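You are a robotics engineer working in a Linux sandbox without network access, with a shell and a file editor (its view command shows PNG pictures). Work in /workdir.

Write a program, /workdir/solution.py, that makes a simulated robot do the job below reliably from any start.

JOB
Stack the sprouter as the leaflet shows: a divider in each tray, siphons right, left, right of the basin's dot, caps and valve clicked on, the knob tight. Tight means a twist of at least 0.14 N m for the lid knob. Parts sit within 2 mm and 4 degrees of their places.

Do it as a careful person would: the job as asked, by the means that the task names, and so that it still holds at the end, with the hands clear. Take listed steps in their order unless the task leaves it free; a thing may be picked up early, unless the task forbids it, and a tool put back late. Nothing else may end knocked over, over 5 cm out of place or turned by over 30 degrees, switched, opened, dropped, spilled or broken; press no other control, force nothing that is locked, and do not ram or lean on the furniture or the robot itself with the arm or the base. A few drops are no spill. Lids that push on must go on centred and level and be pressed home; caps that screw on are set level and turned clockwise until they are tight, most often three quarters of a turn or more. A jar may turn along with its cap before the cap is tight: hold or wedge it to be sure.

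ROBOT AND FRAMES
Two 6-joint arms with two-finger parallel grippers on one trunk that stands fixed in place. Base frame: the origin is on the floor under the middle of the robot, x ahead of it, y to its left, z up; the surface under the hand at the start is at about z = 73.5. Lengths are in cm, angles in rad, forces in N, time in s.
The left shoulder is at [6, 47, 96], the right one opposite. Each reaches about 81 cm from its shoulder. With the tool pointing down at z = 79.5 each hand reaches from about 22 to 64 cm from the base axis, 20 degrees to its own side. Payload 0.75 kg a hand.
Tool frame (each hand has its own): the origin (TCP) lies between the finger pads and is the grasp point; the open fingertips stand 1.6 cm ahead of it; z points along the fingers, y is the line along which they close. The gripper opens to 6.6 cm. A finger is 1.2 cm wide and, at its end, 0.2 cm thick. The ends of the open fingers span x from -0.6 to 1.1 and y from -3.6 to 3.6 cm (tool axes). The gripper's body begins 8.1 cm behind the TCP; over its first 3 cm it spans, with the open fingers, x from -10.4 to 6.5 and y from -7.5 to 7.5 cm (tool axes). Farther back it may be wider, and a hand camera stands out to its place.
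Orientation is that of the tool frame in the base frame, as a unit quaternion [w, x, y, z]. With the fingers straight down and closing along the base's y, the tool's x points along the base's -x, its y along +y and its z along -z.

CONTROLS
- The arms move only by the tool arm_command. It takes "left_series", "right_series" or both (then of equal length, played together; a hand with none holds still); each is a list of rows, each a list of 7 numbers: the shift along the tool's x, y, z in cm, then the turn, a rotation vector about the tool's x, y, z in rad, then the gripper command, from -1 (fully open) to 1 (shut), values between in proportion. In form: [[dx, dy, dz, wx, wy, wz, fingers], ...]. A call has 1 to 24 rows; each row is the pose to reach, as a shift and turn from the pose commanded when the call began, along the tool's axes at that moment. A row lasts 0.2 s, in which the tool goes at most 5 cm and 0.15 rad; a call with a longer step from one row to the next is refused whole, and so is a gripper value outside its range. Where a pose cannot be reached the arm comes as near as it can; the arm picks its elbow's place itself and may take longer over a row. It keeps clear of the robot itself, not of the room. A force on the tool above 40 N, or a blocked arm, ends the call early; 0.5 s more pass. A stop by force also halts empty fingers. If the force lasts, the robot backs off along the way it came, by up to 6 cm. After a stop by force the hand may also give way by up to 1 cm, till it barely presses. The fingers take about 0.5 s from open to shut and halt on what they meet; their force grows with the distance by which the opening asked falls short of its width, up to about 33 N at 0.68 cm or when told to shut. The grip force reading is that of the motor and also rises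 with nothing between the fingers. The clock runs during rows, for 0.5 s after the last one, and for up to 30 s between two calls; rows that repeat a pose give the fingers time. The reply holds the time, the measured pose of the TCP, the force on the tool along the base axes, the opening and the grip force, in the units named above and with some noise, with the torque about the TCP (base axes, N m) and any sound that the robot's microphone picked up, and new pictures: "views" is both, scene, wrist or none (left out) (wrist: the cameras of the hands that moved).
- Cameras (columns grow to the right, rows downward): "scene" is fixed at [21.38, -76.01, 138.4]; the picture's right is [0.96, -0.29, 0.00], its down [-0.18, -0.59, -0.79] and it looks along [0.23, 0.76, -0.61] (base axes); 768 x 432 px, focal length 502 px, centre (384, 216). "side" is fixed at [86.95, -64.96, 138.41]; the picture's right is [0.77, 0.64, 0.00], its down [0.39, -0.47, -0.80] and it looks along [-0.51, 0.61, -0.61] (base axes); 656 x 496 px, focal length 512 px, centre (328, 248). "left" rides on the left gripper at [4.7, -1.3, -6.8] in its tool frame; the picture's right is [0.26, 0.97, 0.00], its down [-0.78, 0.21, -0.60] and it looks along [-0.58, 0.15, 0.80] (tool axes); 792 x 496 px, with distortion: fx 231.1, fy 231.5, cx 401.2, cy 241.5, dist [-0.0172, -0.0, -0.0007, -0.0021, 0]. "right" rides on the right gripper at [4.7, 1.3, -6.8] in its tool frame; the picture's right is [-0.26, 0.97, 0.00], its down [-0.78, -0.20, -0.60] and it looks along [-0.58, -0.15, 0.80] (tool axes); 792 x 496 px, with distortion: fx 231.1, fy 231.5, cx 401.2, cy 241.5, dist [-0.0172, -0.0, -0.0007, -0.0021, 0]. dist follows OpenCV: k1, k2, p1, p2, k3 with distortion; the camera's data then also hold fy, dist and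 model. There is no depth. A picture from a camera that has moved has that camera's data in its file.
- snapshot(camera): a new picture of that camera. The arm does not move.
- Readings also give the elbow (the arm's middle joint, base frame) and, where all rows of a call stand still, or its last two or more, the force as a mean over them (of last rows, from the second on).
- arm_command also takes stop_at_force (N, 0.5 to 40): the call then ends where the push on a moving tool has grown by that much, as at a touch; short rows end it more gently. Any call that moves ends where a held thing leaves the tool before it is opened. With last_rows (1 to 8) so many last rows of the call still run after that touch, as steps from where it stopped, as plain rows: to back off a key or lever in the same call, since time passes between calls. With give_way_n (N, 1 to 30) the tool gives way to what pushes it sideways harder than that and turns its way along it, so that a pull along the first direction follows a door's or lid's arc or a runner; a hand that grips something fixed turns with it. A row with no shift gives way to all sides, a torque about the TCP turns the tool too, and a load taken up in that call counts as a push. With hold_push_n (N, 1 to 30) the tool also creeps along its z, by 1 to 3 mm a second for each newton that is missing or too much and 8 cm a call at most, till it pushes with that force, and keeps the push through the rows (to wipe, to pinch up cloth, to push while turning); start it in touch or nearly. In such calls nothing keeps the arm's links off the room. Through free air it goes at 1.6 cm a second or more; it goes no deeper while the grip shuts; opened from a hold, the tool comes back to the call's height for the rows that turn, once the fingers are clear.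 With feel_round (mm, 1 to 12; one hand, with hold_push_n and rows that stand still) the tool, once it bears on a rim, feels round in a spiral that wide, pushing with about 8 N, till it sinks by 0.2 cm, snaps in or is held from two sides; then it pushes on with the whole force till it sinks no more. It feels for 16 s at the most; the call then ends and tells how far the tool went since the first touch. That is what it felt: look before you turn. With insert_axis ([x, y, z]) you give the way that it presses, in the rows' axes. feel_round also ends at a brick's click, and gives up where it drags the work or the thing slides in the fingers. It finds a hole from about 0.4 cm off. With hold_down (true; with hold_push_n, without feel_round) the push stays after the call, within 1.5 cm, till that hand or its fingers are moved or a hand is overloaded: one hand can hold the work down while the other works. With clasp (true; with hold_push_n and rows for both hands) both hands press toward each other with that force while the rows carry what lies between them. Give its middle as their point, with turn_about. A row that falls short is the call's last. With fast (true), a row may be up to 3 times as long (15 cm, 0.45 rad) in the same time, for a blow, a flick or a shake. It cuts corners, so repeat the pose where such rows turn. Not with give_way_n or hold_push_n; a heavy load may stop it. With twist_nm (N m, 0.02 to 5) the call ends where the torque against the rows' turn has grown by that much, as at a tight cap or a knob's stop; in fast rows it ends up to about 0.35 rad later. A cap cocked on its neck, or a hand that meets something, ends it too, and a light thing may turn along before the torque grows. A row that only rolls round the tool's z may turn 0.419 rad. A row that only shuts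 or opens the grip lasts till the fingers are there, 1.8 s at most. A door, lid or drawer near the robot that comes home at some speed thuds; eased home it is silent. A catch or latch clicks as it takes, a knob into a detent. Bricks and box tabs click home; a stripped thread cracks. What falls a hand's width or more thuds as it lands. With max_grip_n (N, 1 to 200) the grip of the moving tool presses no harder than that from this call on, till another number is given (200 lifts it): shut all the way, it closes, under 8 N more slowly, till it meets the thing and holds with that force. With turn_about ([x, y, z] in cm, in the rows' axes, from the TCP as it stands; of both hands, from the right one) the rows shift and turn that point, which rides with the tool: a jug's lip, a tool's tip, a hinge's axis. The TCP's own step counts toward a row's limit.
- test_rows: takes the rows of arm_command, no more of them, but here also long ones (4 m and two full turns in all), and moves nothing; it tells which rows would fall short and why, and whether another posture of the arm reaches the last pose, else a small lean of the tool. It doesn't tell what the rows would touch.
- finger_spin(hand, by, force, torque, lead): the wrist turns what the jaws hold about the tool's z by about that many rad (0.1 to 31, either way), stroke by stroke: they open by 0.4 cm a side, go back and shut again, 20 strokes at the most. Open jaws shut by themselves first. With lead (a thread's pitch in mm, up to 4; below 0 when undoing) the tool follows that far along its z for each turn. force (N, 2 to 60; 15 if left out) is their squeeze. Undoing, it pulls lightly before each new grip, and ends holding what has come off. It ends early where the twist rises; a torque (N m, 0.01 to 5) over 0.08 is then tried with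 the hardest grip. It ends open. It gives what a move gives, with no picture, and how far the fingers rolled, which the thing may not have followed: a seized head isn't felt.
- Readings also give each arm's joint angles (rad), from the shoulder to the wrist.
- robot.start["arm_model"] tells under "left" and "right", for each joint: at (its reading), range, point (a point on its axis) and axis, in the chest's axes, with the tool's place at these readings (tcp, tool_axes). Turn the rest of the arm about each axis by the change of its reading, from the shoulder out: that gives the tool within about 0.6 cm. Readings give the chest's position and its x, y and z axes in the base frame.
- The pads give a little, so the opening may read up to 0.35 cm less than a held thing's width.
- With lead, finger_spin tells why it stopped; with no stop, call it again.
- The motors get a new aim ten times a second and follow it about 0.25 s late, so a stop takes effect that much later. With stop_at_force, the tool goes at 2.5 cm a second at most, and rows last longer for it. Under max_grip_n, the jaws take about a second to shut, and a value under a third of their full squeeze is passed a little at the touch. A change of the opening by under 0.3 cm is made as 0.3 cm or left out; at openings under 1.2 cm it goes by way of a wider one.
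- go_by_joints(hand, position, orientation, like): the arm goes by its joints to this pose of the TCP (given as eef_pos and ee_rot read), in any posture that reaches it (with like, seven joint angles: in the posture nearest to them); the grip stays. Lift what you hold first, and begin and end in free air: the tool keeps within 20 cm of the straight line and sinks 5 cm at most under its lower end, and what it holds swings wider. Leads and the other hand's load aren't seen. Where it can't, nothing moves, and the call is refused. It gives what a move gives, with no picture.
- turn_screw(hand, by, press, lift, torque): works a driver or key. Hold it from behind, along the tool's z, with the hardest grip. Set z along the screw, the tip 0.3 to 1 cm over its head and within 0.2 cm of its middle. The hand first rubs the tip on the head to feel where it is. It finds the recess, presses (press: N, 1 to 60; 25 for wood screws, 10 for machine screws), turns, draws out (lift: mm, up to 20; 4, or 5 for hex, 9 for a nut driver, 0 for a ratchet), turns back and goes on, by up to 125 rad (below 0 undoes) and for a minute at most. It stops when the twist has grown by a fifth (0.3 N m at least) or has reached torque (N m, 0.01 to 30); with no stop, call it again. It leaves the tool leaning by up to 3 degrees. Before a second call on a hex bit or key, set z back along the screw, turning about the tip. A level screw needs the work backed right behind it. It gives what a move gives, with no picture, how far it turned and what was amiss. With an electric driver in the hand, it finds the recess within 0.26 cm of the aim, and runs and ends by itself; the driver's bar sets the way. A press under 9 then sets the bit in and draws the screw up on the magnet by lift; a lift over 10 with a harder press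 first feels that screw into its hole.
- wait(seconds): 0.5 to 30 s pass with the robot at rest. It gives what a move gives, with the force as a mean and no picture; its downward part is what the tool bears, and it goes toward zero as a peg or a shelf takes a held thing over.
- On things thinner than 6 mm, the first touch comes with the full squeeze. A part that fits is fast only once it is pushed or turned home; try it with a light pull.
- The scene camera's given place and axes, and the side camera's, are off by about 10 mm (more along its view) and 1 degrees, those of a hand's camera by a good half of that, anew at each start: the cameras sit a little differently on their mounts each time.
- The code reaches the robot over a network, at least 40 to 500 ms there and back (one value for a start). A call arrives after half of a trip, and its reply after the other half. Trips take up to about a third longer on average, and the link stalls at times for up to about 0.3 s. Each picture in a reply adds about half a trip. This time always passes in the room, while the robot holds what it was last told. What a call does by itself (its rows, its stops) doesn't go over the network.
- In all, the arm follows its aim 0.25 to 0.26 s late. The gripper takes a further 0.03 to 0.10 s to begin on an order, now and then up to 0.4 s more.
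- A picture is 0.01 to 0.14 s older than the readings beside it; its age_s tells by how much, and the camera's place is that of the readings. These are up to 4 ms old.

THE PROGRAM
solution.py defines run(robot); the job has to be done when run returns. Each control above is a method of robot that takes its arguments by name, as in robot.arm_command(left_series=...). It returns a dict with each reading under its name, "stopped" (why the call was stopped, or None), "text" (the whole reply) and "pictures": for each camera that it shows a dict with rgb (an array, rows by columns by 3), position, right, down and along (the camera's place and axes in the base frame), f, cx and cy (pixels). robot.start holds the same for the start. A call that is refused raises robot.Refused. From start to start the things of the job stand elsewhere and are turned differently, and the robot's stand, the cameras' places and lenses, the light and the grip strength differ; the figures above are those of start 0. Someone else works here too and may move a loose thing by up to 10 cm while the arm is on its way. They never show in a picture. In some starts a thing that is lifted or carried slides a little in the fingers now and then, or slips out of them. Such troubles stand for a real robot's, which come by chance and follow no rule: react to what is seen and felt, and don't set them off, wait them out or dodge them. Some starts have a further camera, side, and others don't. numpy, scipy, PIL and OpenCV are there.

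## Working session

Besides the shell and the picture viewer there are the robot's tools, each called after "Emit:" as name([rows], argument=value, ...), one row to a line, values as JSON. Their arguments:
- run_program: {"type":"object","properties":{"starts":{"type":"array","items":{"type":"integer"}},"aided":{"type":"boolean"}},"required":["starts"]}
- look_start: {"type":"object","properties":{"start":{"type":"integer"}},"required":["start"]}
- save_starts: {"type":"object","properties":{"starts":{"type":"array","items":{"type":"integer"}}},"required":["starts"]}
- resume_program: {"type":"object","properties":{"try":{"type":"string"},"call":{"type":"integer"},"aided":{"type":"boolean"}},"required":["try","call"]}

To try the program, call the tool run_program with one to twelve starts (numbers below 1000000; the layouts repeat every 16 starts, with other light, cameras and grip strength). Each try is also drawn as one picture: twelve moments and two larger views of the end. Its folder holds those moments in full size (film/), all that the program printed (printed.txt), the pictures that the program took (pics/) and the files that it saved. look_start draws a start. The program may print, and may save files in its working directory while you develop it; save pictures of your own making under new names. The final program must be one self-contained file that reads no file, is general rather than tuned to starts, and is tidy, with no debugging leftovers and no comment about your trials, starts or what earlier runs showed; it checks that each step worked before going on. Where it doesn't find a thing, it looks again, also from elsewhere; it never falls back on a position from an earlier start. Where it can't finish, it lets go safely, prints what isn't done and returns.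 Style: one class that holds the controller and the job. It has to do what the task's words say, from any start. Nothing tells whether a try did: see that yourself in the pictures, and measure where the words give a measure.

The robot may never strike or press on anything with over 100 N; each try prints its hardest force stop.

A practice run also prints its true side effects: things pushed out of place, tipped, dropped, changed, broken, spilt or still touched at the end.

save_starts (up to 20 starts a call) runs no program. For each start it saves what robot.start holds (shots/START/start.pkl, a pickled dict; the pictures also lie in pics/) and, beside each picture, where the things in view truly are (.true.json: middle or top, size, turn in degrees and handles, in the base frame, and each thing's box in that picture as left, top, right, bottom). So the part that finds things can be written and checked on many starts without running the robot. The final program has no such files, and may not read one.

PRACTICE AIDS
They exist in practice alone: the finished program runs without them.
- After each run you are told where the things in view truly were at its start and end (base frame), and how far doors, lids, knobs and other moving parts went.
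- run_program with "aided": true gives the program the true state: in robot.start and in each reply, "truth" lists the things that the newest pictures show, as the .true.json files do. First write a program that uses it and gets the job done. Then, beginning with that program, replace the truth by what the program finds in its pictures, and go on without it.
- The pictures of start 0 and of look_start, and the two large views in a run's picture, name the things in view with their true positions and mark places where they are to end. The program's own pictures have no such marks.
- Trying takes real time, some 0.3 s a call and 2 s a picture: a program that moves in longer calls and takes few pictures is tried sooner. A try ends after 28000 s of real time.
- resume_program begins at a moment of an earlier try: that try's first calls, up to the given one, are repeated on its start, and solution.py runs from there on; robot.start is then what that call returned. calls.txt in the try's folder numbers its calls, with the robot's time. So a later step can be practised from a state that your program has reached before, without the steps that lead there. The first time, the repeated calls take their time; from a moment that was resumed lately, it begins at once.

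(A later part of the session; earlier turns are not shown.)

```bash
cd /workdir; cat src/a_head.py src/b_shapes.py src/i_job.py fin/z_run.py
```

```text
"""Stacks the tiered sprouter with two arms, guided by the hand cameras."""
from functools import lru_cache
from itertools import islice, product
from operator import itemgetter

import cv2
import numpy as np
from scipy.optimize import least_squares
from scipy.spatial.transform import Rotation

DEG = np.pi / 180
HANDS = ('left', 'right')
SIDE = {'left': 1, 'right': -1}
UP = np.array([0., 0., 1.])
inv = np.linalg.inv
norm = np.linalg.norm
first = itemgetter(0)


class Record:
    """A bundle of named values."""

    def __init__(self, **values):
        vars(self).update(values)


def rot(vector):
    return cv2.Rodrigues(np.array(vector, float))[0]


def turn_of(matrix):
    return cv2.Rodrigues(matrix[:3, :3])[0][:, 0]


def frame(place=(0, 0, 0), axes=None):
    pose = np.eye(4)
    pose[:3, 3] = place
    if axes is not None:
        pose[:3, :3] = axes
    return pose


def spun(angle, axis=2):
    """The pose that is turned about one of the axes."""
    c, s = np.cos(angle), np.sin(angle)
    a, b = (axis + 1) % 3, (axis + 2) % 3
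    pose = np.eye(4)
    pose[a, a], pose[a, b], pose[b, a], pose[b, b] = c, -s, s, c
    return pose


def pose_of(step):
    return frame(step[:3], rot(step[3:]))


def step_of(pose):
    return np.r_[pose[:3, 3], turn_of(pose)]


def carried(pose, points):
    return np.asarray(points) @ pose[:3, :3].T + pose[:3, 3]


def raised(pose, height):
    return frame((0, 0, height)) @ pose


def unit(vectors):
    return vectors / np.maximum(norm(vectors, axis=-1, keepdims=True), 1e-9)


def heading(vector):
    return np.arctan2(vector[1], vector[0])


def tilt_of(pose):
    return np.arccos(np.clip(pose[2, 2], -1, 1))


def turns(pose, count):
    return [pose @ spun(2 * np.pi * index / count) for index in range(count)]


def round_pose(place, axis):
    """The pose of a round part with this axis; where it lies, its x points up."""
    side = unit(np.cross(axis, UP)) if abs(axis[2]) < .9 else unit(np.cross(axis, [1, 0, 0]))
    return frame(place, np.array([np.cross(side, axis), side, axis]).T)


# The arms: their shoulders, the middles of their work spaces, joint axes, link offsets (cm), the joints' working
# ranges and what weighs on the links (link, cm, kg).
SHOULDER = {hand: np.array([6., 47. * SIDE[hand], 96.]) for hand in HANDS}
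MIDDLES = {hand: np.array([40., 28. * SIDE[hand], 0.]) for hand in HANDS}
AXES = (2, 1, 1, 2, 1, 2)
LINKS = ((0, 0, 0), (0, 0, 0), (5.955, 0, 30), (0, 0, 20), (0, 0, 10), (0, 0, 19.98))
WORKING = np.array([[-2, 2], [-1.6, 1.17], [.45, 2.9], [-1.8, 1.8], [.25, 2.1], [-2.95, 2.95]])
MASSES = ((1, (2, 0, 20), .8), (2, (0, 0, 10), .32), (3, (0, 0, 5), .41), (4, (0, 0, 4), .11),
          (5, (-1.5, 0, -11.5), .6))
DOWN = np.diag([-1., 1., -1., 1.])
# The least moves that friction allows the joints; the shoulder alone, and the wrist's joints.
LEAST_MOVE = np.array([.003, .004, .006, .002, .002, .002])
PITCH = np.array([0, 1, 0, 0, 0, 0])
WRIST = np.array([0, 0, 0, 1, 1, 1])


def link_poses(hand, joints):
    """The poses of the six links; the last one is the tool's."""
    pose, poses = frame(SHOULDER[hand]), []
    for angle, axis, offset in zip(joints, AXES, LINKS):
        link = spun(angle, axis)
        link[:3, 3] = offset
        pose = pose @ link
        poses.append(pose)
    return poses


def tool_pose(hand, joints):
    return link_poses(hand, joints)[-1]


def joints_for(hand, pose):
    """The joint angles with the elbow up, or None where the pose is too far."""
    wrist = pose[:3, 3] - LINKS[5][2] * pose[:3, 2] - SHOULDER[hand]
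    upper, offset = np.hypot(LINKS[2][0], LINKS[2][2]), np.arctan2(LINKS[2][0], LINKS[2][2])
    fore = LINKS[3][2] + LINKS[4][2]
    cosine = (wrist @ wrist - upper ** 2 - fore ** 2) / (2 * upper * fore)
    if abs(cosine) > 1:
        return None
    bend = np.arccos(cosine)
    waist, elbow = heading(wrist), bend + offset
    shoulder = (np.arctan2(norm(wrist[:2]), wrist[2]) - offset
                - np.arctan2(fore * np.sin(bend), upper + fore * np.cos(bend)))
    rest = (spun(waist) @ spun(shoulder + elbow, 1))[:3, :3].T @ pose[:3, :3]
    return np.array([waist, shoulder, elbow, np.arctan2(rest[1, 2], rest[0, 2]),
                     np.arccos(np.clip(rest[2, 2], -1, 1)), np.arctan2(rest[2, 1], -rest[2, 0])])


def jacobian(hand, joints, point):
    """How a point of the tool (base frame) moves with each joint: 3 x 6, cm per rad."""
    return np.array([np.cross(link[:3, axis], point - link[:3, 3])
                     for link, axis in zip(link_poses(hand, joints), AXES)]).T


def weight_torques(hand, joints):
    links, torques = link_poses(hand, joints), np.zeros(6)
    axes = np.array([link[:3, axis] for link, axis in zip(links, AXES)])
    origins = np.array([link[:3, 3] for link in links])
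    for index, centre, mass in MASSES:
        arms = carried(links[index], centre) - origins
        torques[:index + 1] += .0981 * mass * (axes[:, 1] * arms[:, 0] - axes[:, 0] * arms[:, 1])[:index + 1]
    return torques


def lag_of(hand, joints, ways, push=0.):
    """How far the joints come to rest from their aims after moving these ways, with the tool pushing down."""
    torques = weight_torques(hand, joints) + push / 100 * jacobian(hand, joints, tool_pose(hand, joints)[:3, 3])[2]
    return (torques * [0, 2.8, 2.55, 10, 9, 0] - ways * (2.7 + abs(torques) * [0, 1.55, 1.2, 0, 0, 0])) / 1000


def strain_of(joints):
    """How awkward a posture is; infinite where the arm can't work in it, or the elbow swings out behind."""
    if joints is None or joints[1] < -.2 and -np.sin(joints[1] + .2) * abs(np.sin(joints[0])) > .1:
        return np.inf
    room = np.minimum(joints - WORKING[:, 0], WORKING[:, 1] - joints)
    return np.inf if room.min() < 0 else (np.maximum(1 - room / .4, 0) ** 2).sum() + .1 * joints[3] ** 2


def reaches(pose):
    """How far a pose lies from the shoulders, seen from above."""
    return [norm(pose[:2, 3] - SHOULDER[hand][:2]) for hand in HANDS]


def leaning(place, yaw=0., lean=0., towards=0.):
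    """A tool pose that points down, turned by yaw, with the fingers leaning out towards a heading."""
    return frame(place) @ spun(towards) @ spun(-lean, 1) @ spun(yaw - towards) @ DOWN


def square(half, z, corner=.6):
    """The outline of a square with rounded corners."""
    angles = (np.arange(4)[:, None] + np.linspace(0, 1, 5)).ravel() * np.pi / 2
    middles = np.repeat([[1, 1], [-1, 1], [-1, -1], [1, -1]], 5, axis=0) * (half - corner)
    return np.c_[middles + corner * np.c_[np.cos(angles), np.sin(angles)], np.full(20, z)]


def rings(*profile):
    """Points of a round body, from pairs of radius and height."""
    angles = np.arange(32) * np.pi / 16
    return np.vstack([np.c_[r * np.cos(angles), r * np.sin(angles), np.full(32, z)] for r, z in profile])


def block(xs, ys, zs):
    return np.stack(np.meshgrid(xs, ys, zs, indexing='ij'), -1).reshape(-1, 3).astype(float)


def box(outer, inner, height, floor):
    """The solids of an open square box: four walls and a floor, each as a middle and half sizes."""
    middle, half = (outer + inner) / 2, (outer - inner) / 2
    return [(s * middle, 0, 0, half, outer, height / 2) for s in (1, -1)] + [
        (0, s * middle, 0, outer, half, height / 2) for s in (1, -1)] + [
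        (0, 0, (floor - height) / 2, outer, outer, floor / 2)]


def rim_edges(height):
    """The edges of a tray or the tank: the rim's outside and inside, and the outline of the walls."""
    shoulder = square(5.806, height / 2 - .03, .52)
    return [(shoulder, 1), (square(5.497, height / 2 - .11, .25), -1),
            (np.vstack([shoulder, square(5.806, .68 - height / 2, .52)]), 1)]


def round_edges(*profile):
    """The edges of a round part: its outline, and the shoulder under its top."""
    return [(rings(*profile), 1), (rings(profile[1]), 1)]


# The parts, each about its middle. An edge is the outline of a convex set of points, with the sign of the
# step in the part's colour from outside to inside; crisp is the share of the edges that a good fit meets.
SIPHON = 2.8
KINDS = {
    'basin': Record(colour='green', size=(12.6, 12.6, 4.), crisp=.5, solids=box(6.3, 5.5, 4., .5),
                    edges=[(np.vstack([square(6.37, 1.75, .93), square(6.17, 2., .73)]), 1),
                           (square(5.49, 1.9, .2), -1)]),
    'tray': Record(colour='white', size=(11.6, 11.6, 3.6), crisp=.6, edges=rim_edges(3.6),
                   solids=box(5.8, 5.5, 3.6, .7) + [(SIPHON, 0, -.6, .4, .4, .55), (0, 5.3, 0, .5, .2, 1.3),
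                                                    (0, -5.3, 0, .5, .2, 1.3)]),
    'tank': Record(colour='blue', size=(11.6, 11.6, 4.6), crisp=.6, solids=box(5.8, 5.5, 4.6, .7),
                   edges=rim_edges(4.6)),
    'lid': Record(colour='green', size=(11.6, 11.6, 3.3), crisp=.65,
                  solids=[(0, 0, -1.25, 5.8, 5.8, .4), (0, 0, .4, 1, 1, 1.25)],
                  edges=[(np.vstack([square(5.79, -.85, .53), square(5.78, -1.14, .53)]), 1)]),
    'divider': Record(colour='green', size=(.3, 10.9, 2.2), crisp=.55, solids=[(0, 0, 0, .15, 5.45, 1.1)],
                      edges=[(block([-.15, .15], [-5.35, 5.35], [-1.03, 1.09]), 1)]),
    'cap': Record(colour='red', size=(1.6, 1.6, 2.), crisp=.55, solids=[(0, 0, 0, .75, .75, 1)],
                  edges=round_edges((.79, -.98), (.79, .825), (.6, 1.))),
    'valve': Record(colour='yellow', size=(2., 2., 2.8), crisp=.5, solids=[(0, 0, 0, .95, .95, 1.4)],
                    edges=round_edges((.995, -1.37), (.978, 1.25), (.77, 1.4))),
    'knob': Record(colour='white', size=(3.2, 3.2, 2.8), crisp=.38, solids=[(0, 0, 0, 1.5, 1.5, 1.4)],
                   edges=round_edges((1.56, 0.), (1.57, 1.15), (1.32, 1.4))),
}
# In the fingers' shade the knob may be lighter or darker than what lies behind it.
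HELD_EDGES = {'knob': [(rings((1.57, 0), (1.56, 1.1), (1.25, 1.4)), 0), (rings((1.25, 1.4)), 0)]}

COUNTS = {'tank': 1, 'tray': 3, 'lid': 1, 'divider': 3, 'cap': 3, 'valve': 1, 'knob': 1}
ROOM = 18
SURE = .25
HOLE = .25
ROUND = ('cap', 'valve', 'knob')
BOXES = ('basin', 'tray', 'tank')
LEANS = (0, 12, -12, 24, -24, 36, -36)
FAR_LEANS = (*LEANS, 48, -48)

# How strongly a pixel shows a colour, and whether it has that colour at all.
STRENGTH = {
    'green': lambda r, g, b: 2 * g - r - b,
    'blue': lambda r, g, b: 2 * b - r - g,
    'red': lambda r, g, b: r - g,
    'yellow': lambda r, g, b: .5 * (r + g) - 1.55 * b,
    'white': lambda r, g, b: np.minimum(np.minimum(r, g), b),
    'light': lambda r, g, b: .3 * r + .6 * g + .1 * b,
    'black': lambda r, g, b: -2.5 * np.minimum((r + g + b) / 3, 130),
}
HAS_COLOUR = {
    'green': lambda r, g, b: g > 1.2 * np.maximum(r, b) + 3,
    'blue': lambda r, g, b: (b > 1.4 * g) & (b > r + 15),
    'red': lambda r, g, b: r > 1.9 * g + 15,
    'yellow': lambda r, g, b: (g > 2.1 * b + 8) & (r > g) & (r < 1.7 * g),
    'white': lambda r, g, b: (abs(b - r) < .11 * g) & (abs(2 * g - r - b) < .14 * g) & (g > 70),
    'wood': lambda r, g, b: (r > 1.05 * g) & (r < 1.6 * g) & (b < .88 * g) & (b > .48 * g) & (g > 35),
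    'board': lambda r, g, b: (b - r > .11 * g) & (r > .6 * g) & (b > g) & (b < 1.35 * g) & (g > 35),
}

# A finger in the tool frame, y counted from its pad: sections of z, x from, x to, y from, y to.
FINGER = ((1.6, -.05, .95, 0, .2), (-2, -1.3, 1.95, .1, 1.7), (-4, -2, 2.55, .2, 2.8), (-6, -2.4, 3.5, .3, 3),
          (-7, -2.4, 1, .3, 7))
# Its sharp edges, as a start, an end and a direction away from the finger.
FINGER_EDGES = (((.945, .2, 1.58), (1.566, 1.457, -1.42), (0, 1, 0)),
                ((-.035, 0, 1.58), (-1.8, .48, -3.42), (-1, 0, 0)),
                ((.1, 0, 1.58), (.8, 0, 1.58), (0, 0, 1)))
# The bracket on the gripper's back, as x and z along its outline.
BRACKET = ((-4.5, -11), (-6.3, -11), (-8.2, -10.3), (-10.2, -9.5), (-10.8, -10.6), (-11.3, -11.8), (-10, -13.5))
TIP = .45
# The x and z of the upper front edge of the platform that carries the arms.
PLATFORM = (17.3, 83.3)
FULL_OPENING = 6.6
# The plan of the table: cell size, and the x and y of each cell.
CELL = .4
PLAN = np.stack(np.meshgrid(np.arange(16, 78, CELL), np.arange(-70, 74, CELL), indexing='ij'), -1)


def cells_of(points):
    """The columns and rows of points in the plan of the table."""
    return (points[:, 1::-1] - PLAN[0, 0, ::-1]) / CELL


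def usual_mount(hand):
    """Where a hand's camera sits in its tool frame, before the fingers tell better."""
    s = SIDE[hand]
    axes = np.array([[.256 * s, .967, 0], [-.775, .205 * s, -.597], [-.577, .153 * s, .802]]).T
    return frame((4.76, -1.27 * s, -6.76), Rotation.from_matrix(axes).as_matrix())


def pixels(lens, points):
    """Where points in a camera's frame show in its picture."""
    fx, fy, cx, cy, k1, k2, p1, p2, k3 = lens
    depth = np.maximum(points[..., 2], .2)
    x, y = np.clip(points[..., 0] / depth, -30, 30), np.clip(points[..., 1] / depth, -30, 30)
    r = np.minimum(x * x + y * y, 6)
    gain = 1 + r * (k1 + r * (k2 + r * k3))
    return np.stack([(x * gain + 2 * p1 * x * y + p2 * (r + 2 * x * x)) * fx + cx,
                     (y * gain + 2 * p2 * x * y + p1 * (r + 2 * y * y)) * fy + cy], -1)


def sampled(image, places, border=cv2.BORDER_REPLICATE):
    places = np.asarray(places, np.float32)
    values = cv2.remap(image, places if places.ndim == 3 else places[None], None, cv2.INTER_LINEAR,
                       borderMode=border)
    return values if places.ndim == 3 else values[0]


def outline(points, count):
    """Samples the outline of a convex set (camera frame): places, and directions along it."""
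    flat = (points[:, :2] / np.maximum(points[:, 2:], .2) * 1000).astype(np.float32)
    order = cv2.convexHull(flat, returnPoints=False)[:, 0]
    loop = points[np.r_[order, order[0]]]
    sides = np.diff(loop, axis=0)
    lengths = norm(sides, axis=1)
    ends = np.cumsum(lengths)
    along = (np.arange(count) + .5) / count * ends[-1]
    index = np.searchsorted(ends, along)
    directions = unit(sides)[index]
    return loop[index + 1] - directions * (ends[index] - along)[:, None], directions


def corners(kind):
    return block(*np.outer(KINDS[kind].size, [-.5, .5]))


@lru_cache(None)
def hand_points(opening):
    """Points on the fingers, the gripper's body and the cameras, in the tool frame."""
    table = np.array(FINGER)[::-1]
    across = np.linspace(-2.4, 2.4, 5)
    points = [block([-2.4, 1], np.linspace(-7.5, 7.5, 11), [-7.5]), block([4, 6.5], across, [-6.5, -9]),
              block([-4, 0, 4], [-4, 0, 4], [-13, -18, -23])] + [block([x], across, [z]) for x, z in BRACKET]
    for z in np.r_[1.6:-1.5:-.4, -2:-6.1:-.8]:
        back, front, inner, outer = (np.interp(z, table[:, 0], column) for column in table.T[1:])
        section = block(np.linspace(back, front, 4), np.linspace(inner, outer, 2 + (z < -1)) + opening / 2, [z])
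        points += [section, section * [1, -1, 1]]
    return np.vstack(points)


def gap_between(points, parts):
    """The least distance from the points to the solids of the parts."""
< truncated lines 353-360 >
....minimum(beyond.max(2), 0)).min())
    return gap


def overlaps(kind, pose, parts):
    """Whether, seen from above, a part at this pose would take the room of one of these."""
    inner = carried(pose, block(*np.outer(KINDS[kind].size, [-.3, 0, .3]))) * [1, 1, 0]
    return any(np.all(abs(carried(inv(part.pose), inner + part.pose[2, 3] * UP))
                      < np.array(KINDS[part.kind].size) / 2 + .1, axis=1).any() for part in parts)


# Where a hand looks from to survey its side: x, y outwards and lean in degrees.
SURVEY = ((31, 42, 0), (36, 42, 15), (43, 42, 28), (43, 16, 28), (36, 16, 15), (31, 16, 0))
# Where its camera stands round the basin, where in the picture it has the basin, and the wrist's roll.
CIRCLE = ((-8, 10, 22, 0, 0), (-14, 6, 18, 0, -1.4), (-10, 30, 30, -.6, -2.4), (-16, 18, 16, .5, -.7),
          (-20, 10, 30, -.5, 1), (0, 14, 20, 0, 1.6), (4, 26, 24, .6, 2.6))
# Where the table is searched.
SWEEP = block([37, 56], np.arange(-55, 56, 22), [0])
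# The leaflet's steps: a part, its place in the frame of the last tier, and the side of a tray's siphon.
STEPS = (('tray', (0, 0, 3.3), 1), ('cap', (SIPHON, 0, .05), 0), ('divider', (0, 0, -.1), 0),
         ('tray', (0, 0, 3.1), -1), ('cap', (SIPHON, 0, .05), 0), ('divider', (0, 0, -.1), 0),
         ('tray', (0, 0, 3.1), 1), ('cap', (SIPHON, 0, .05), 0), ('divider', (0, 0, -.1), 0),
         ('tank', (0, 0, 3.6), 0), ('valve', (0, 0, .15), 0), ('lid', (0, 0, 3.45), 0), ('knob', (0, 0, 2.5), 0))
# How far over its place a part meets what it goes into or onto.
ENTRY = {'tray': .5, 'tank': .5, 'lid': .5, 'divider': 2.4, 'cap': .9, 'valve': .65, 'knob': .55}
# How far over its place it may seem to be once it has gone in.
SEATED = {'tray': .27, 'tank': .27, 'lid': .27, 'divider': .4, 'cap': .6, 'valve': .4, 'knob': .27}
# Where else, in cm, a part is tried that does not go in.
PROBES = ((0, 0, 0), (0, 0, 0), (.2, 0, 0), (0, .2, 0), (-.2, 0, 0), (0, -.2, 0))
# How far a held part may have slid in the fingers, and how readily that is believed.
SLIPS = ((0, 1), (.6, .8), (1.2, .7))
TIERS = (*BOXES, 'lid')
CLICKING = ('cap', 'valve')
CLICK_FORCES = (10, 16, 22, 28, 33)
# The knob's place on the lid when it is tight, the twist to reach (N m) and the length of the wrist's strokes.
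KNOB_HOME = (0, 0, 2.05)
TIGHT = .3
STROKE = 4.8
# How far from its shoulder a hand can stand upright over the knob.
UPRIGHT_REACH = 54
TRIES = 12

    # ---- The job ----

    def loose(self, *kinds):
        return [part for part in self.parts if part.kind in kinds and part not in self.stack]

    def way_for(self, basin, spot):
        """The freest way on which to slide the basin to a spot, and the parts that stand in it."""
        shift, turn = spot[:3, 3] - basin.pose[:3, 3], turn_of(spot @ inv(basin.pose))[2]
        sides = np.linspace(-7, 7, 15)
        footprint, options = block(sides, sides, [-1.5, -.5]), []
        for across, round_ in product((1, 2, 4), (1, .5, 3)):
            way = [frame(shift * [share, share ** across, 0]) @ basin.pose @ spun(turn * share ** round_)
                   for share in np.linspace(0, 1, 9)[1:]]
            points = np.vstack([carried(pose, footprint) for pose in way])
            blockers = [part for part in self.parts if part is not basin and gap_between(points, [part]) < .3]
            options.append(((self.ground_under(points) - self.table).sum() + 10 * len(blockers), way, blockers))
        return min(options, key=first)[1:]

    def spot_for(self, basin):
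        """The free pose on the table at which the arms can best work over the basin."""
        def remoteness(pose):
            large, small, flat = (pose[:2, 3] - SHOULDER[hand][:2] for hand in hands)
            # A hand that holds a divider can lean only along it.
            wrist = min(norm(flat + way * pose[:2, 1]) for way in (13, -13))
            return (max(norm(large) - 4, norm(small)) + 3 * max(0, min(reaches(pose)) - UPRIGHT_REACH)
                    + 3 * max(0, wrist - UPRIGHT_REACH - 2))

        hands = [self.nearest_hand(np.median([part.pose[:3, 3] for part in self.loose(kind)], axis=0))
                 for kind in ('tray', 'cap', 'divider')]
        quarter = max(turns(np.eye(4), 4), key=lambda pose: pose[:3, 0] @ basin.pose[:3, 0])
        spots = self.free_places('basin', self.loose('basin', 'lid', *ROUND), .7)
        return min((pose @ quarter for pose in spots if pose[2, 3] < self.table + 2.5), key=remoteness)

    def slide_basin(self):
        """Draws the heavy basin along the table to where both arms can work over it."""
        self.map_obstacles()
        basin, = self.loose('basin')
        spot = self.spot_for(basin)
        way, blockers = self.way_for(basin, spot)
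        for part in blockers:
            self.set_aside(part, np.array([pose[:2, 3] for pose in way]))
        # From far out, one grasp may serve for only a part of the way.
        stop = spot if self.plan(basin, [spot]) else way[3]
        hand = self.take(basin, [stop]).hand
        way = [raised(pose, .2) @ inv(basin.in_hand) for pose in self.way_for(basin, stop)[0]]
        try:
            self.move(hand, *way, pace=1.5, free=False)
            short = (way[-1] - self.pose(hand))[:3, 3] * [1, 1, 0]
            self.move(hand, frame(np.clip(short, -.8, .8)) @ way[-1], pace=1.5, free=False)
        finally:
            self.let_go(hand)
        self.use(hand)
        basin.pose = frame(basin.pose[:3, 3] * [1, 1, 0] + spot[2, 3] * UP) @ spun(heading(basin.pose[:3, 0]))
        self.locate(hand, basin, way[-1])
        if norm(basin.pose[:2, 3] - spot[:2, 3]) > 1.2:
            raise Mishap('the basin is not yet at its spot')
        self.stack.append(basin)

    def lay_out(self):
        """Stands the round parts upright and clear of the stack."""
        spot = self.stack[0].pose[None, :2, 3]
        for part in self.loose(*ROUND):
            if part.pose[2, 2] < .9 or part.kind != 'cap' and 6 < norm(spot - part.pose[:2, 3]) < ROOM - 3:
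                self.set_aside(part, spot)

    def height_over(self, hand, goal):
        return (self.pose(hand) @ self.held[hand].in_hand)[2, 3] - goal[2, 3]

    def hover(self, hand, base, relative):
        """Holds the part just over its place on a tier, and measures both there."""
        part = self.held[hand]
        views = self.locate(hand, base, base.pose @ relative @ inv(part.in_hand))
        self.check_hold(hand)
        entry = raised(base.pose @ relative, ENTRY[part.kind]) @ inv(part.in_hand)
        self.travel(hand, self.pitched(hand, entry, 4))
        self.move(hand, self.pitched(hand, entry, 1.4), pace=1, look=True)
        self.check_hold(hand)
        if part.kind not in TIERS:
            self.confirm(base, [views[-1], self.view(hand)], shift=.1, tilt=.005)

    def enter(self, hand, goal):
        """Lowers the part from its hover into or onto its place, and tells whether it went in."""
        part = self.held[hand]
        height, seated, size = ENTRY[part.kind], SEATED[part.kind], KINDS[part.kind].size[2]
        tool, foot = goal @ inv(part.in_hand), carried(part.in_hand, (0, 0, -size / 2))
        self.trim(hand, raised(tool, height), foot)
        below = self.fine_joints(hand, raised(tool, height - (.6 if part.kind in ROUND else 1.3)), foot)
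        self.drive(hand, np.where(PITCH, below, self.joints(hand)), pace=1, free=False)
        if part.kind in ROUND and self.height_over(hand, goal) > seated:
            self.rub(hand, foot, .2)
        if part.kind not in TIERS and self.height_over(hand, goal) < max(seated, height - .65):
            self.drive(hand, self.fine_joints(hand, raised(tool, -.6), foot), pace=1, free=False)
        return self.height_over(hand, goal) < seated

    def insert(self, hand, base, relative):
        """Puts the held part in its place on a tier; where it does not go in, it is measured and tried anew."""
        kind = self.held[hand].kind
        for probe in PROBES:
            self.hover(hand, base, relative)
            if self.enter(hand, frame(probe) @ base.pose @ relative) or 'snap' in self.heard:
                return
            self.rise(hand, ENTRY[kind] + 3, free=False)
        raise Mishap(f'the {kind} does not go in')

    def check_seat(self, hand, part, base, relative):
        """Makes sure that a part that was let go is in its place on a tier: found there, or fitting there as well."""
        def support(pose):
            return self.fit(part.kind, pose, views, [.03, .03, .02, .001, .001, .004], search=False).support

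        near = self.pose(hand)
        self.use(hand)
        part.pose = base.pose @ relative
        views = self.locate(hand, part, raised(near, -5))
        if part.kind == 'tray':
            self.orient(part, views)
        elif part.kind not in TIERS:
            self.confirm(base, views, shift=.2, tilt=.01)
        goal = base.pose @ relative
        if part.kind in ROUND:
            off = (part.pose[:3, 3] - goal[:3, 3])[None]
        else:
            off = carried(inv(goal) @ part.pose, corners(part.kind)) - corners(part.kind)
        # The ends of a divider are hidden in the slots that hold them.
        astray = off[:, 2].max() > .3 or abs(off[:, :1 if part.kind == 'divider' else 2]).max() > .35
        if astray and support(goal) < .75 * support(part.pose):
            raise Mishap(f'the {part.kind} does not sit in its place')

    def add(self, kind, place, side):
        """Brings the next part to the stack."""
        self.lay_out()
        base = self.top_tier()
        goals = turns(base.pose @ frame(place), 12 if kind in ROUND else 2 if kind == 'divider' else 4)
        if side:
            goals = [max(goals, key=lambda pose: side * pose[:3, 0] @ self.stack[0].pose[:3, 0])]
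        part = min(self.loose(kind), key=lambda part: norm(part.pose[:2, 3] - base.pose[:2, 3]))
        plan = self.plan(part, goals)
        if not plan:
            self.relay(part, goals, np.inf)
        elif kind in CLICKING and plan.cost > 1.2 and not overlaps(kind, part.pose, [base]):
            self.relay(part, goals, .6)
        plan = self.take(part, goals)
        relative = inv(base.pose) @ plan.goal
        # A cap or valve that is part way on would take the tier along if it were lifted.
        if kind not in CLICKING or norm(part.pose[:3, 3] - plan.goal[:3, 3]) > .7:
            self.lift(plan.hand)
            self.insert(plan.hand, base, relative)
        for force in CLICK_FORCES:
            if kind in CLICKING and 'snap' not in self.heard:
                self.push(plan.hand, force)
        self.let_go(plan.hand)
        if kind not in CLICKING:
            self.check_seat(plan.hand, part, base, relative)
        elif 'snap' not in self.heard:
            raise Mishap(f'the {kind} did not click')
        part.pose, self.heard = base.pose @ relative, ''
        self.stack.append(part)

    def over_knob(self, knob):
        """The plan to take the knob with the wrist's axis on its own, at the start of a stroke."""
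        hand = self.nearest_hand(knob.pose[:3, 3])
        grasp = self.grasps('knob', hand, (0,))[0]
        grasp.pose = grasp.pose @ frame((TIP, 0, .6)) @ pose_of(self.errors[hand][-6:])
        joints = self.joints_at(hand, knob.pose @ grasp.pose)
        if joints is None:
            raise Mishap('the knob is out of reach')
        joints[5] = -STROKE / 2
        return Record(hand=hand, grasp=grasp, start=self.true_pose(hand, None, joints=joints) @ inv(grasp.pose))

    def stroke(self, knob, gently):
        """Grips the knob anew and turns it, with a push that keeps the stack still; tells whether it resisted."""
        plan = self.over_knob(knob)
        hand = plan.hand
        self.surround(knob, plan)
        self.set_fingers(hand, 0)
        if self.opening(hand) < 2.5:
            raise self.miss(knob)
        self.push(hand, 12)
        if gently:
            resisted = any(self.roll(hand, .02)[hand + '_moment'][2] > TIGHT for _ in range(30))
        else:
            resisted = any(self.roll(hand, STROKE / 3, twist_nm=.12)['stopped'] for _ in range(3))
        self.set_fingers(hand, plan.grasp.opening)
        self.rise(hand, 5, free=False)
        return resisted

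    def tighten(self):
        """Screws the knob down in long strokes till it is snug, then in small steps till it is tight."""
        lid, knob = self.stack[-2:]
        plan = self.over_knob(knob)
        self.use(plan.hand)
        self.locate(plan.hand, lid, plan.start @ plan.grasp.pose)
        knob.pose = raised(lid.pose @ frame(KNOB_HOME), .2)
        for _ in range(10):
            gently, self.snug = self.snug, self.stroke(knob, self.snug)
            if gently and self.snug:
                self.check_seat(plan.hand, knob, lid, frame(KNOB_HOME))
                self.tight = True
                return
        raise Mishap('the knob does not get tight')

    def recover(self):
        """After a mishap: draws the hands up, puts back what they hold, and finds what was lost."""
        for hand in HANDS:
            if self.held[hand]:
                self.check_grip(hand)
                self.set_down(hand, self.held[hand].pose)
            elif self.gap(hand, self.pose(hand), self.opening(hand)) < 1.5:
                self.set_fingers(hand, min(FULL_OPENING, self.opening(hand) + .6))
                self.rise(hand, 5, free=False)
        while self.lost:
            self.search(self.lost[0])

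    def advance(self):
        """Does the next step of the job."""
        self.recover()
        if not self.parts:
            self.take_stock(*self.calibrate())
        elif not self.stack:
            self.slide_basin()
        elif len(self.stack) <= len(STEPS):
            self.add(*STEPS[len(self.stack) - 1])
        else:
            self.tighten()

    def attempt(self, step, *arguments):
        """Does a step and notes where it fails; a ValueError stands for a fit or a choice that came up empty."""
        try:
            step(*arguments)
        except (Mishap, ValueError, self.robot.Refused) as mishap:
            print('Mishap:', mishap)
            self.failures.append(len(self.stack))

    def work(self):
        """Goes through the steps; after a mishap, a step is done again."""
        while not self.tight and self.failures.count(len(self.stack)) < TRIES:
            self.attempt(self.advance)

    def withdraw(self):
        """Puts down what the hands still hold, and takes them clear of the table."""
        self.lost = []
        self.attempt(self.recover)
        for hand in HANDS:
            self.attempt(self.park, hand)

    def left_to_do(self):
        steps = ['place the basin', *(f'add a {kind}' for kind, _, _ in STEPS)][len(self.stack):]
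        return steps + ['tighten the knob'] * (not self.tight)


def run(robot):
    sprouter = Sprouter(robot)
    sprouter.work()
    sprouter.withdraw()
    if not sprouter.tight:
        print('Not done:', ', '.join(sprouter.left_to_do()))
```

```bash
cd /workdir; cat src/c_see.py src/d_find.py
```

```text
class Mishap(Exception):
    """A step did not go as planned."""


class Sprouter:
    def __init__(self, robot):
        self.robot = robot
        self.random = np.random.default_rng(0)
        self.mount = {hand: usual_mount(hand) for hand in HANDS}
        self.errors = {hand: np.zeros(24) for hand in HANDS}
        self.gains = {hand: np.ones(3) for hand in HANDS}
        self.grip = {hand: -1. for hand in HANDS}
        self.extra_lag = {hand: np.zeros((2, 6)) for hand in HANDS}
        self.held = {hand: None for hand in HANDS}
        self.read, self.aim, self.latest, self.adrift = {}, {}, {}, set()
        self.parts, self.stack, self.lost, self.failures = [], [], [], []
        self.heard, self.snug, self.tight = '', False, False
        self.table = 73.5
        self.top, self.ends = np.ones(PLAN.shape[:2], np.float32), PLAN[0, [0, -1], 1]
        self.ground = self.boards = self.foreign = 0 * self.top
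        self.note(robot.start)

    # ---- Pictures ----

    def true_pose(self, hand, read, errors=None, joints=None, torques=None):
        """Where the tool really is when it is read at a pose: stand, joint offsets, sag and hand."""
        stand, offsets, sag, wrist = (self.errors[hand] if errors is None else errors).reshape(4, 6)
        joints = joints_for(hand, read) if joints is None else joints
        torques = weight_torques(hand, joints) if torques is None else torques
        pose = tool_pose(hand, joints + offsets + sag * torques) @ pose_of(wrist)
        return frame(SHOULDER[hand]) @ pose_of(stand) @ frame(-SHOULDER[hand]) @ pose

    def make_view(self, hand, picture, read, opening):
        lens = (picture['f'], picture.get('fy', picture['f']), picture['cx'], picture['cy'],
                *picture.get('dist', [0] * 5))
        view = Record(hand=hand, rgb=picture['rgb'], lens=lens, read=read, opening=opening, load=self.load(hand),
                      sighting=None)
        self.place_view(view)
        self.latest[hand] = view
        return view

    def load(self, hand):
        """The corners of what a hand holds, in the tool frame."""
        part = self.held[hand]
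        return part and carried(part.in_hand, corners(part.kind))

    def place_view(self, view):
        """Sets a view's camera pose, and the mask of what the fingers leave clear."""
        view.tool = self.true_pose(view.hand, view.read)
        view.camera = view.tool @ self.mount[view.hand]
        view.layers = {}
        view.clear = np.zeros(view.rgb.shape[:2], np.uint8)
        view.clear[2:-2, 2:-2] = 1
        sections = [block(s[1:3], np.add(s[3:], view.opening / 2), s[:1]) for s in FINGER]
        for side in (1, -1):
            for near, far in zip(sections, sections[1:]):
                self.cover(view, carried(view.tool, np.vstack([near, far]) * [1, side, 1]))
        if view.load is not None:
            self.cover(view, carried(view.tool, view.load))

    @staticmethod
    def cover(view, points, margin=3):
        """Marks the outline of these points as hiding what lies behind."""
        places = pixels(view.lens, carried(inv(view.camera), points))
        hull = cv2.convexHull(places.round().astype(np.int32))
        cv2.fillConvexPoly(view.clear, hull, 0)
        cv2.polylines(view.clear, [hull], True, 0, 2 * margin)

    def layer(self, view, colour, mask=False):
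        if (colour, mask) not in view.layers:
            image = cv2.GaussianBlur(view.rgb.astype(np.float32), (0, 0), .9 if mask else .6)
            planes = [plane * np.float32(gain) for plane, gain in zip(cv2.split(image), self.gains[view.hand])]
            view.layers[colour, mask] = (HAS_COLOUR if mask else STRENGTH)[colour](*planes).astype(np.float32)
        return view.layers[colour, mask]

    def balance(self, hand, views):
        """Sets a camera's colour gains from the brightest white that it sees."""
        colours = np.vstack([cv2.blur(view.rgb, (3, 3))[view.clear > 0][::5] for view in views])
        colours = colours[colours.max(1) < 250]
        self.gains[hand] = 220 / np.median(colours[colours.min(1) >= np.percentile(colours.min(1), 95)], axis=0)

    # ---- Fitting edges ----

    def probes(self, view, colour, points, directions, signs, pivot, span):
        """Looks across edges (camera frame; outside lies to their left) for steps in a colour.

        Gives the steps' heights at half pixels, and how far each edge shifts with a step of the pivot.
        """
        places = pixels(view.lens, points)
        along = unit(pixels(view.lens, points + .01 * directions) - places)
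        outward = np.c_[along[:, 1], -along[:, 0]]
        line = places[:, None] + outward[:, None] * np.arange(-span - 1.5, span + 1.6, .5)[:, None]
        values = sampled(self.layer(view, colour), line) * signs[:, None]
        light = sampled(self.layer(view, 'light'), line)
        clear = sampled(view.clear, line, cv2.BORDER_CONSTANT)
        broad = np.maximum(values[:, :-6] - values[:, 6:], 0)
        if not signs.any():
            colours = sampled(view.rgb, line).astype(np.float32)
            broad = norm(colours[:, :-6] - colours[:, 6:], axis=2) / 1.7
        sharp = np.maximum(values[:, 2:-4] - values[:, 4:-2], 0) + abs(light[:, 2:-4] - light[:, 4:-2])
        steps = np.sqrt(broad * sharp) * clear[:, :-6] * clear[:, 6:]
        pull = np.c_[outward, -(outward * points[:, :2]).sum(1) / points[:, 2]] * view.lens[0] / points[:, 2:]
        pull = pull @ pivot[:3, :3]
        shifts = np.c_[pull, np.cross(carried(inv(pivot), points), pull)]
        seen = (clear[:, 2 * span + 3] > 0) & (points[:, 2] > 1.5)
        return steps[seen], shifts[seen]

    def best_step(self, steps, shifts, spread):
        """Searches the range of spread for the step that puts the most edges on steps in colour."""
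        middle = steps.shape[1] // 2
        merit = np.pad(steps ** 2 / (steps ** 2 + 150) * (1 + steps / 150), ((0, 0), (1, 1))).astype(np.float32)
        starts = np.arange(len(steps)) * merit.shape[1]
        mean, root = np.zeros(6), np.diag(spread)
        for _ in range(5):
            blur = max(1., .6 * np.median(norm(shifts @ root, axis=1)))
            table = cv2.GaussianBlur(merit, (6 * int(blur) + 1, 1), blur, borderType=cv2.BORDER_CONSTANT) * blur
            tries = mean + self.random.normal(size=(1200, 6)) @ root.T
            index = np.clip((2 * tries @ shifts.T + middle + 1.5).astype(int), 0, merit.shape[1] - 1)
            scores = table.ravel()[index + starts].mean(1) * np.exp(-.01 * ((tries / spread) ** 2).sum(1))
            best = tries[np.argsort(-scores)[:30]]
            mean, root = best.mean(0), np.linalg.cholesky(1.3 * np.cov(best.T) + np.diag((.02 * spread) ** 2))
        return mean

    @staticmethod
    def settle_step(steps, shifts, spread, moved):
        """Least squares on the nearest steps in colour. Gives the step, its covariance and each edge's merit."""
        middle, rows = steps.shape[1] // 2, np.arange(len(steps))
        offsets = (np.arange(steps.shape[1]) - middle) / 2
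        peaks = np.zeros_like(steps)
        peaks[:, 1:-1] = steps[:, 1:-1] * ((steps[:, 1:-1] >= steps[:, :-2]) & (steps[:, 1:-1] > steps[:, 2:]))
        index = np.clip((peaks / (1 + (offsets / 2) ** 2)).argmax(1), 1, steps.shape[1] - 2)
        before, height, after = steps[rows, index - 1], peaks[rows, index], steps[rows, index + 1]
        misses = offsets[index] + np.clip((after - before) / (4 * (2 * height - before - after) + 1e-6), -.3, .3)
        strength = height ** 2 / (height ** 2 + 100)
        step = np.zeros(6)
        for scale in (1.5, 1, .6, .5, .5):
            merit = strength / (1 + ((misses - shifts @ step) / scale) ** 2)
            weights = merit * min(1, 40 / len(steps)) / .3 ** 2
            information = shifts.T @ (shifts * weights[:, None]) + np.diag(spread ** -2.)
            step = np.linalg.solve(information, shifts.T @ (weights * misses) - moved / spread ** 2)
        return step, inv(information), merit

    def align(self, pose, views, colour, edges_in, spread, axes=None, search=True):
        """Moves a pose, within spread along the axes, till its edges lie on those in the pictures."""
        spread, moved = np.array(spread, float), np.zeros(6)
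        axes = np.eye(3) if axes is None else axes
        found = Record(pose=pose, support=0., seen=0., covariance=np.diag(spread ** 2), merit=0.)
        for scope in (1, .3, 0, 0, 0) if search else (0, 0, 0):
            pivot = frame(pose[:3, 3], axes)
            near = min(norm(view.camera[:3, 3] - pose[:3, 3]) for view in views)
            span = int(np.clip(scope * 3 * views[0].lens[0] * (spread[:3].max() + 4 * spread[3:].max()) / near, 4, 60))
            edges = [edges_in(view, inv(view.camera) @ pose) for view in views]
            probes = [self.probes(view, colour, *edge, inv(view.camera) @ pivot, span)
                      for view, edge in zip(views, edges)]
            steps, shifts = (np.vstack(column) for column in zip(*probes))
            if len(steps) < 8:
                return found
            if scope:
                thin = slice(None, None, 1 + len(steps) // 250)
                step = self.best_step(steps[thin], shifts[thin], spread * scope)
            else:
                step, covariance, merit = self.settle_step(steps, shifts, spread, moved)
            pose, moved = pivot @ pose_of(step) @ inv(pivot) @ pose, moved + step
        return Record(pose=pose, support=merit.mean(), merit=merit.sum(), covariance=covariance,
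                      seen=len(steps) / len(edges[0][0]))

    def fit(self, kind, pose, views, spread, own_edges=None, **options):
        """Fits a part's edges to the views; flat edges show from the part's top only."""
        shape = KINDS[kind]
        count = 80 if shape.size[1] > 5 else 40

        def edges_in(_, relative):
            edges = [(points, sign) for points, sign in own_edges or shape.edges
                     if np.ptp(points[:, 2]) or points[0, 2] < inv(relative)[2, 3]]
            loops = [outline(carried(relative, points), count) for points, _ in edges]
            signs = np.repeat([sign for _, sign in edges], count)
            return (*(np.vstack(column) for column in zip(*loops)), signs)

        return self.align(pose, views, shape.colour, edges_in, spread, **options)

    def find_mount(self, hand, views):
        """Finds the camera's place on the hand from the edges of the open fingers."""
        blend = np.percentile([view.rgb for view in views], 75, axis=0, method='nearest')
        view = Record(hand=hand, rgb=blend, lens=views[0].lens, camera=np.eye(4), layers={},
                      clear=np.ones(blend.shape[:2], np.uint8))
        points, directions, outward = [], [], []
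        for side in (1, -1):
            for start, end, away in np.array(FINGER_EDGES) * [1, side, 1]:
                along = np.linspace(.05, .95, 8 + int(6 * norm(end - start)))[:, None]
                points.append(start + along * (end - start) + [0, side * views[0].opening / 2, 0])
                directions.append(unit(end - start) + 0 * along)
                outward.append(away + 0 * along)
        points, directions, outward = np.vstack(points), np.vstack(directions), np.vstack(outward)

        def edges_in(_, relative):
            places = carried(relative, points)
            along, away = directions @ relative[:3, :3].T, outward @ relative[:3, :3].T
            return places, along * np.sign((np.cross(away, along) * places).sum(1))[:, None], np.ones(len(places))

        spread = [.35, .35, .8, .007, .007, .007]
        fits = [self.align(frame((0, 0, depth)) @ inv(usual_mount(hand)), [view], 'black', edges_in, spread)
                for depth in (-1, 0, 1)]
        best = max(fits, key=lambda found: found.merit)
        self.mount[hand] = inv(best.pose)
        return best.support

    # ---- Finding things ----

    def plan_of(self, views, colour, height):
        """For each cell of the table's plan: the share of the views with the colour there, and how well it is seen."""
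        votes, total = np.zeros((2, *PLAN.shape[:2]), np.float32)
        cells = np.dstack([PLAN, np.full(PLAN.shape[:2], height)]).astype(np.float32)
        for view in views:
            points = carried(inv(view.camera).astype(np.float32), cells)
            places = pixels(view.lens, points)
            steepness = np.maximum(view.camera[2, 3] - height, 0) / norm(points, axis=2)
            weight = sampled(view.clear, places, cv2.BORDER_CONSTANT) * (points[..., 2] > 3) * steepness ** 4
            votes += weight * sampled(self.layer(view, colour, True), places)
            total += weight
        return votes / (total + 1e-4), total / (total + .02)

    def map_ground(self, views):
        """Maps the table top and the boards on it."""
        def patches(mask, reach, area):
            count, labels = cv2.connectedComponents(cv2.dilate(mask, np.ones((reach, reach))))
            cells = (cv2.findNonZero(mask * (labels == label)) for label in range(1, count))
            return [patch for patch in cells if len(patch) * CELL ** 2 > area]

        wood, board = (np.uint8(self.plan_of(views, colour, self.table + height)[0] > least)
                       for colour, height, least in (('wood', 0, .85), ('board', 1, .6)))
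        self.top, self.boards = np.zeros((2, *wood.shape), np.float32)
        y, x, wide, deep = cv2.boundingRect(np.vstack(patches(cv2.erode(wood, np.ones((7, 7))), 1, 150)))
        self.top[max(0, x - 3):x + deep + 3, max(0, y - 3):y + wide + 3] = 1
        self.ends = PLAN[0, self.top.any(0), 1][[0, -1]]
        for cells in patches(cv2.morphologyEx(board * np.uint8(self.top), cv2.MORPH_OPEN, np.ones((2, 2))), 19, 40):
            cv2.fillConvexPoly(self.boards, cv2.boxPoints(cv2.minAreaRect(cells)).round().astype(np.int32), 1)
        self.ground, self.foreign = self.boards, np.uint8(self.top * (wood == 0) * (self.boards == 0))

    def map_obstacles(self):
        """Raises the ground over what stands on the table and is no part."""
        for part in self.parts:
            if part not in self.lost:
                self.foreign[norm(PLAN - part.pose[:2, 3], axis=2) < .75 * norm(KINDS[part.kind].size)] = 0
        foreign = cv2.morphologyEx(self.foreign, cv2.MORPH_OPEN, np.ones((7, 7)))
        self.ground = self.boards + foreign * (1 + 2 * CELL * cv2.distanceTransform(foreign, cv2.DIST_L2, 3))

    def hints(self, kind, views, height, count):
        """Level poses at which the plan of the table looks most like a part of this kind."""
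        shape = KINDS[kind]
        share, seen = self.plan_of(views, shape.colour, height)
        evidence = (2 * share - 1) * seen
        half, large = np.maximum(np.array(shape.size[:2]) / 2, .45), shape.size[1] > 5
        yaws = np.arange(0, 90 if half[0] == half[1] else 180, 8 if large else 180) * DEG
        offsets = np.arange(-24, 25) * CELL
        grid = block(offsets, offsets, [0]).reshape(49, 49, 3)
        scores = []
        for yaw in yaws:
            beyond = (abs(carried(spun(-yaw), grid)[..., :2]) - half).max(2)
            inner, outer = 1. * (beyond < 0), 1. * ((beyond > .3) & (beyond < 1.5))
            kernel = (inner / inner.sum() - outer / outer.sum()) / 2
            scores.append(cv2.filter2D(evidence, -1, kernel.astype(np.float32), borderType=cv2.BORDER_CONSTANT))
        best, turn = np.max(scores, axis=0), np.argmax(scores, axis=0)
        best *= .4 + .6 * cv2.dilate(self.top, np.ones((7, 7))) * (self.ground < 4)
        poses = []
        while len(poses) < count and best.max() > .15:
            cell = np.unravel_index(best.argmax(), best.shape)
            poses.append(frame((*PLAN[cell], height)) @ spun(yaws[turn[cell]]))
            local = (PLAN - PLAN[cell]) @ poses[-1][:2, :2]
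            best[(abs(local) < half + .8).all(2)] = 0
        return poses

    @staticmethod
    def views_on(place, views, count):
        """The views that show a place best."""
        def worth(view):
            point = carried(inv(view.camera), [place])
            clear = sampled(view.clear, pixels(view.lens, point), cv2.BORDER_CONSTANT)[0] * (point[0, 2] > 3)
            return (clear + .01) * (view.camera[2, 3] - place[2]) / norm(point) ** 2

        return sorted(views, key=worth, reverse=True)[:count]

    def shown(self, view, colour, points, mask=False):
        """A colour's values at the points that a view shows."""
        points = carried(inv(view.camera), points)
        places = pixels(view.lens, points)
        clear = (sampled(view.clear, places, cv2.BORDER_CONSTANT) > 0) & (points[:, 2] > 1.5)
        return sampled(self.layer(view, colour, mask), places)[clear]

    def rate(self, kind, pose, views, spread, **options):
        """Fits a part, and scores the fit by its edges and its colour."""
        found = self.fit(kind, pose, views, spread, **options)
        body = block(*np.outer(KINDS[kind].size, [-.28, 0, .28])) * [1, 1, kind != 'lid'] - [0, 0, kind == 'lid']
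        colour = np.hstack([self.shown(view, KINDS[kind].colour, carried(found.pose, body), True) for view in views])
        found.score = found.support * np.sqrt(colour.sum() / (len(colour) + 1)) * min(1, found.seen / .3)
        return found

    def examine(self, kind, hint, views, level=None):
        """The best fit near a hint, of the ways in which such a part can rest on the ground or at a level."""
        size, place = KINDS[kind].size, hint[:3, 3]
        floor = np.r_[place[:2], level or min(self.table + 1, self.ground_under(place[None])[0])]
        views = self.views_on(place, views, 4)
        if kind not in ROUND:
            start = frame(floor + size[2] / 2 * UP, hint[:3, :3])
            tilts = (.01,) if kind == 'divider' else (.01, .1)
            fits = [self.rate(kind, start, views, [.7, .7, .15 + 3 * tilt, tilt, tilt, .08]) for tilt in tilts]
        else:
            starts = [round_pose(floor + size[2] / 2 * UP, UP)] + [
                round_pose(floor + size[0] / 2 * UP, spun(yaw * DEG)[:3, 0]) for yaw in range(0, 180, 45)]
            fits = [self.rate(kind, start, views, [.5, .5, .3, .02, .02, .25]) for start in starts]
        best = max(fits, key=lambda found: found.score)
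        return self.rate(kind, best.pose, views, [.2, .2, .2, .03, .03, .03])

    def find(self, kind, views, count, known, level=None):
        """Up to count parts of a kind that the views show, beside the known parts."""
        height = (level or self.table + .7) + (.7 if kind == 'lid' else KINDS[kind].size[2] / 2)
        hints = [hint for hint in self.hints(kind, views, height, count + 12) if not overlaps(kind, hint, known)]
        fits, parts = [self.examine(kind, hint, views, level) for hint in hints[:count + 4]], []
        for found in sorted(fits, key=lambda found: -found.score):
            if found.score > SURE and len(parts) < count and not overlaps(kind, found.pose, known + parts):
                parts.append(Record(kind=kind, pose=found.pose, score=found.score, sought=False))
        for view in views:
            view.layers = {}
        return parts

    def sight(self, view, pose, spread):
        """Measures the basin in one view alone, for the calibration."""
        found = self.fit('basin', pose, [view], spread)
        view.sighting = None
        if found.support > .55 and found.seen > .55:
            covariance = found.covariance + np.diag([.04] * 3 + [.002] * 3) ** 2
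            joints = joints_for(view.hand, view.read)
            view.sighting = Record(relative=inv(view.camera) @ found.pose, support=found.support, joints=joints,
                                   torques=weight_torques(view.hand, joints),
                                   weights=np.linalg.cholesky(inv(covariance)).T)
        return view.sighting

    def adjust_arms(self, views, basin):
        """Finds the arms' errors with which all sightings show one level basin, and gives its pose."""
        usual = np.tile([.4, .4, .4, .008, .008, .008] + [.035] * 6 + [1e-5, .002, .004, .02, .015, .02]
                        + [.08, .08, .08, .003, .003, .003], 2)
        sighted = [view for view in views if view.sighting]

        def basin_at(x):
            return frame(x[48:51]) @ basin @ spun(x[51])

        def misses(x):
            errors, pose, rows = dict(zip(HANDS, x[:48].reshape(2, 24))), basin_at(x), []
            for view in sighted:
                seen = view.sighting
                tool = self.true_pose(view.hand, view.read, errors[view.hand], seen.joints, seen.torques)
                shown = tool @ self.mount[view.hand] @ seen.relative
                miss = seen.weights @ np.r_[shown[:3, 3] - pose[:3, 3], turn_of(shown[:3, :3] @ pose[:3, :3].T)]
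                rows.append(miss / (1 + miss @ miss / 12) ** .35)
            return np.r_[np.ravel(rows), x[:48] / usual]

        start = np.r_[self.errors['left'], self.errors['right'], np.zeros(4)]
        result = least_squares(misses, start, x_scale=np.r_[usual, 1, 1, 1, .05], max_nfev=15, ftol=1e-4)
        self.errors = dict(zip(HANDS, result.x[:48].reshape(2, 24)))
        for view in views:
            self.place_view(view)
        return basin_at(result.x)
```

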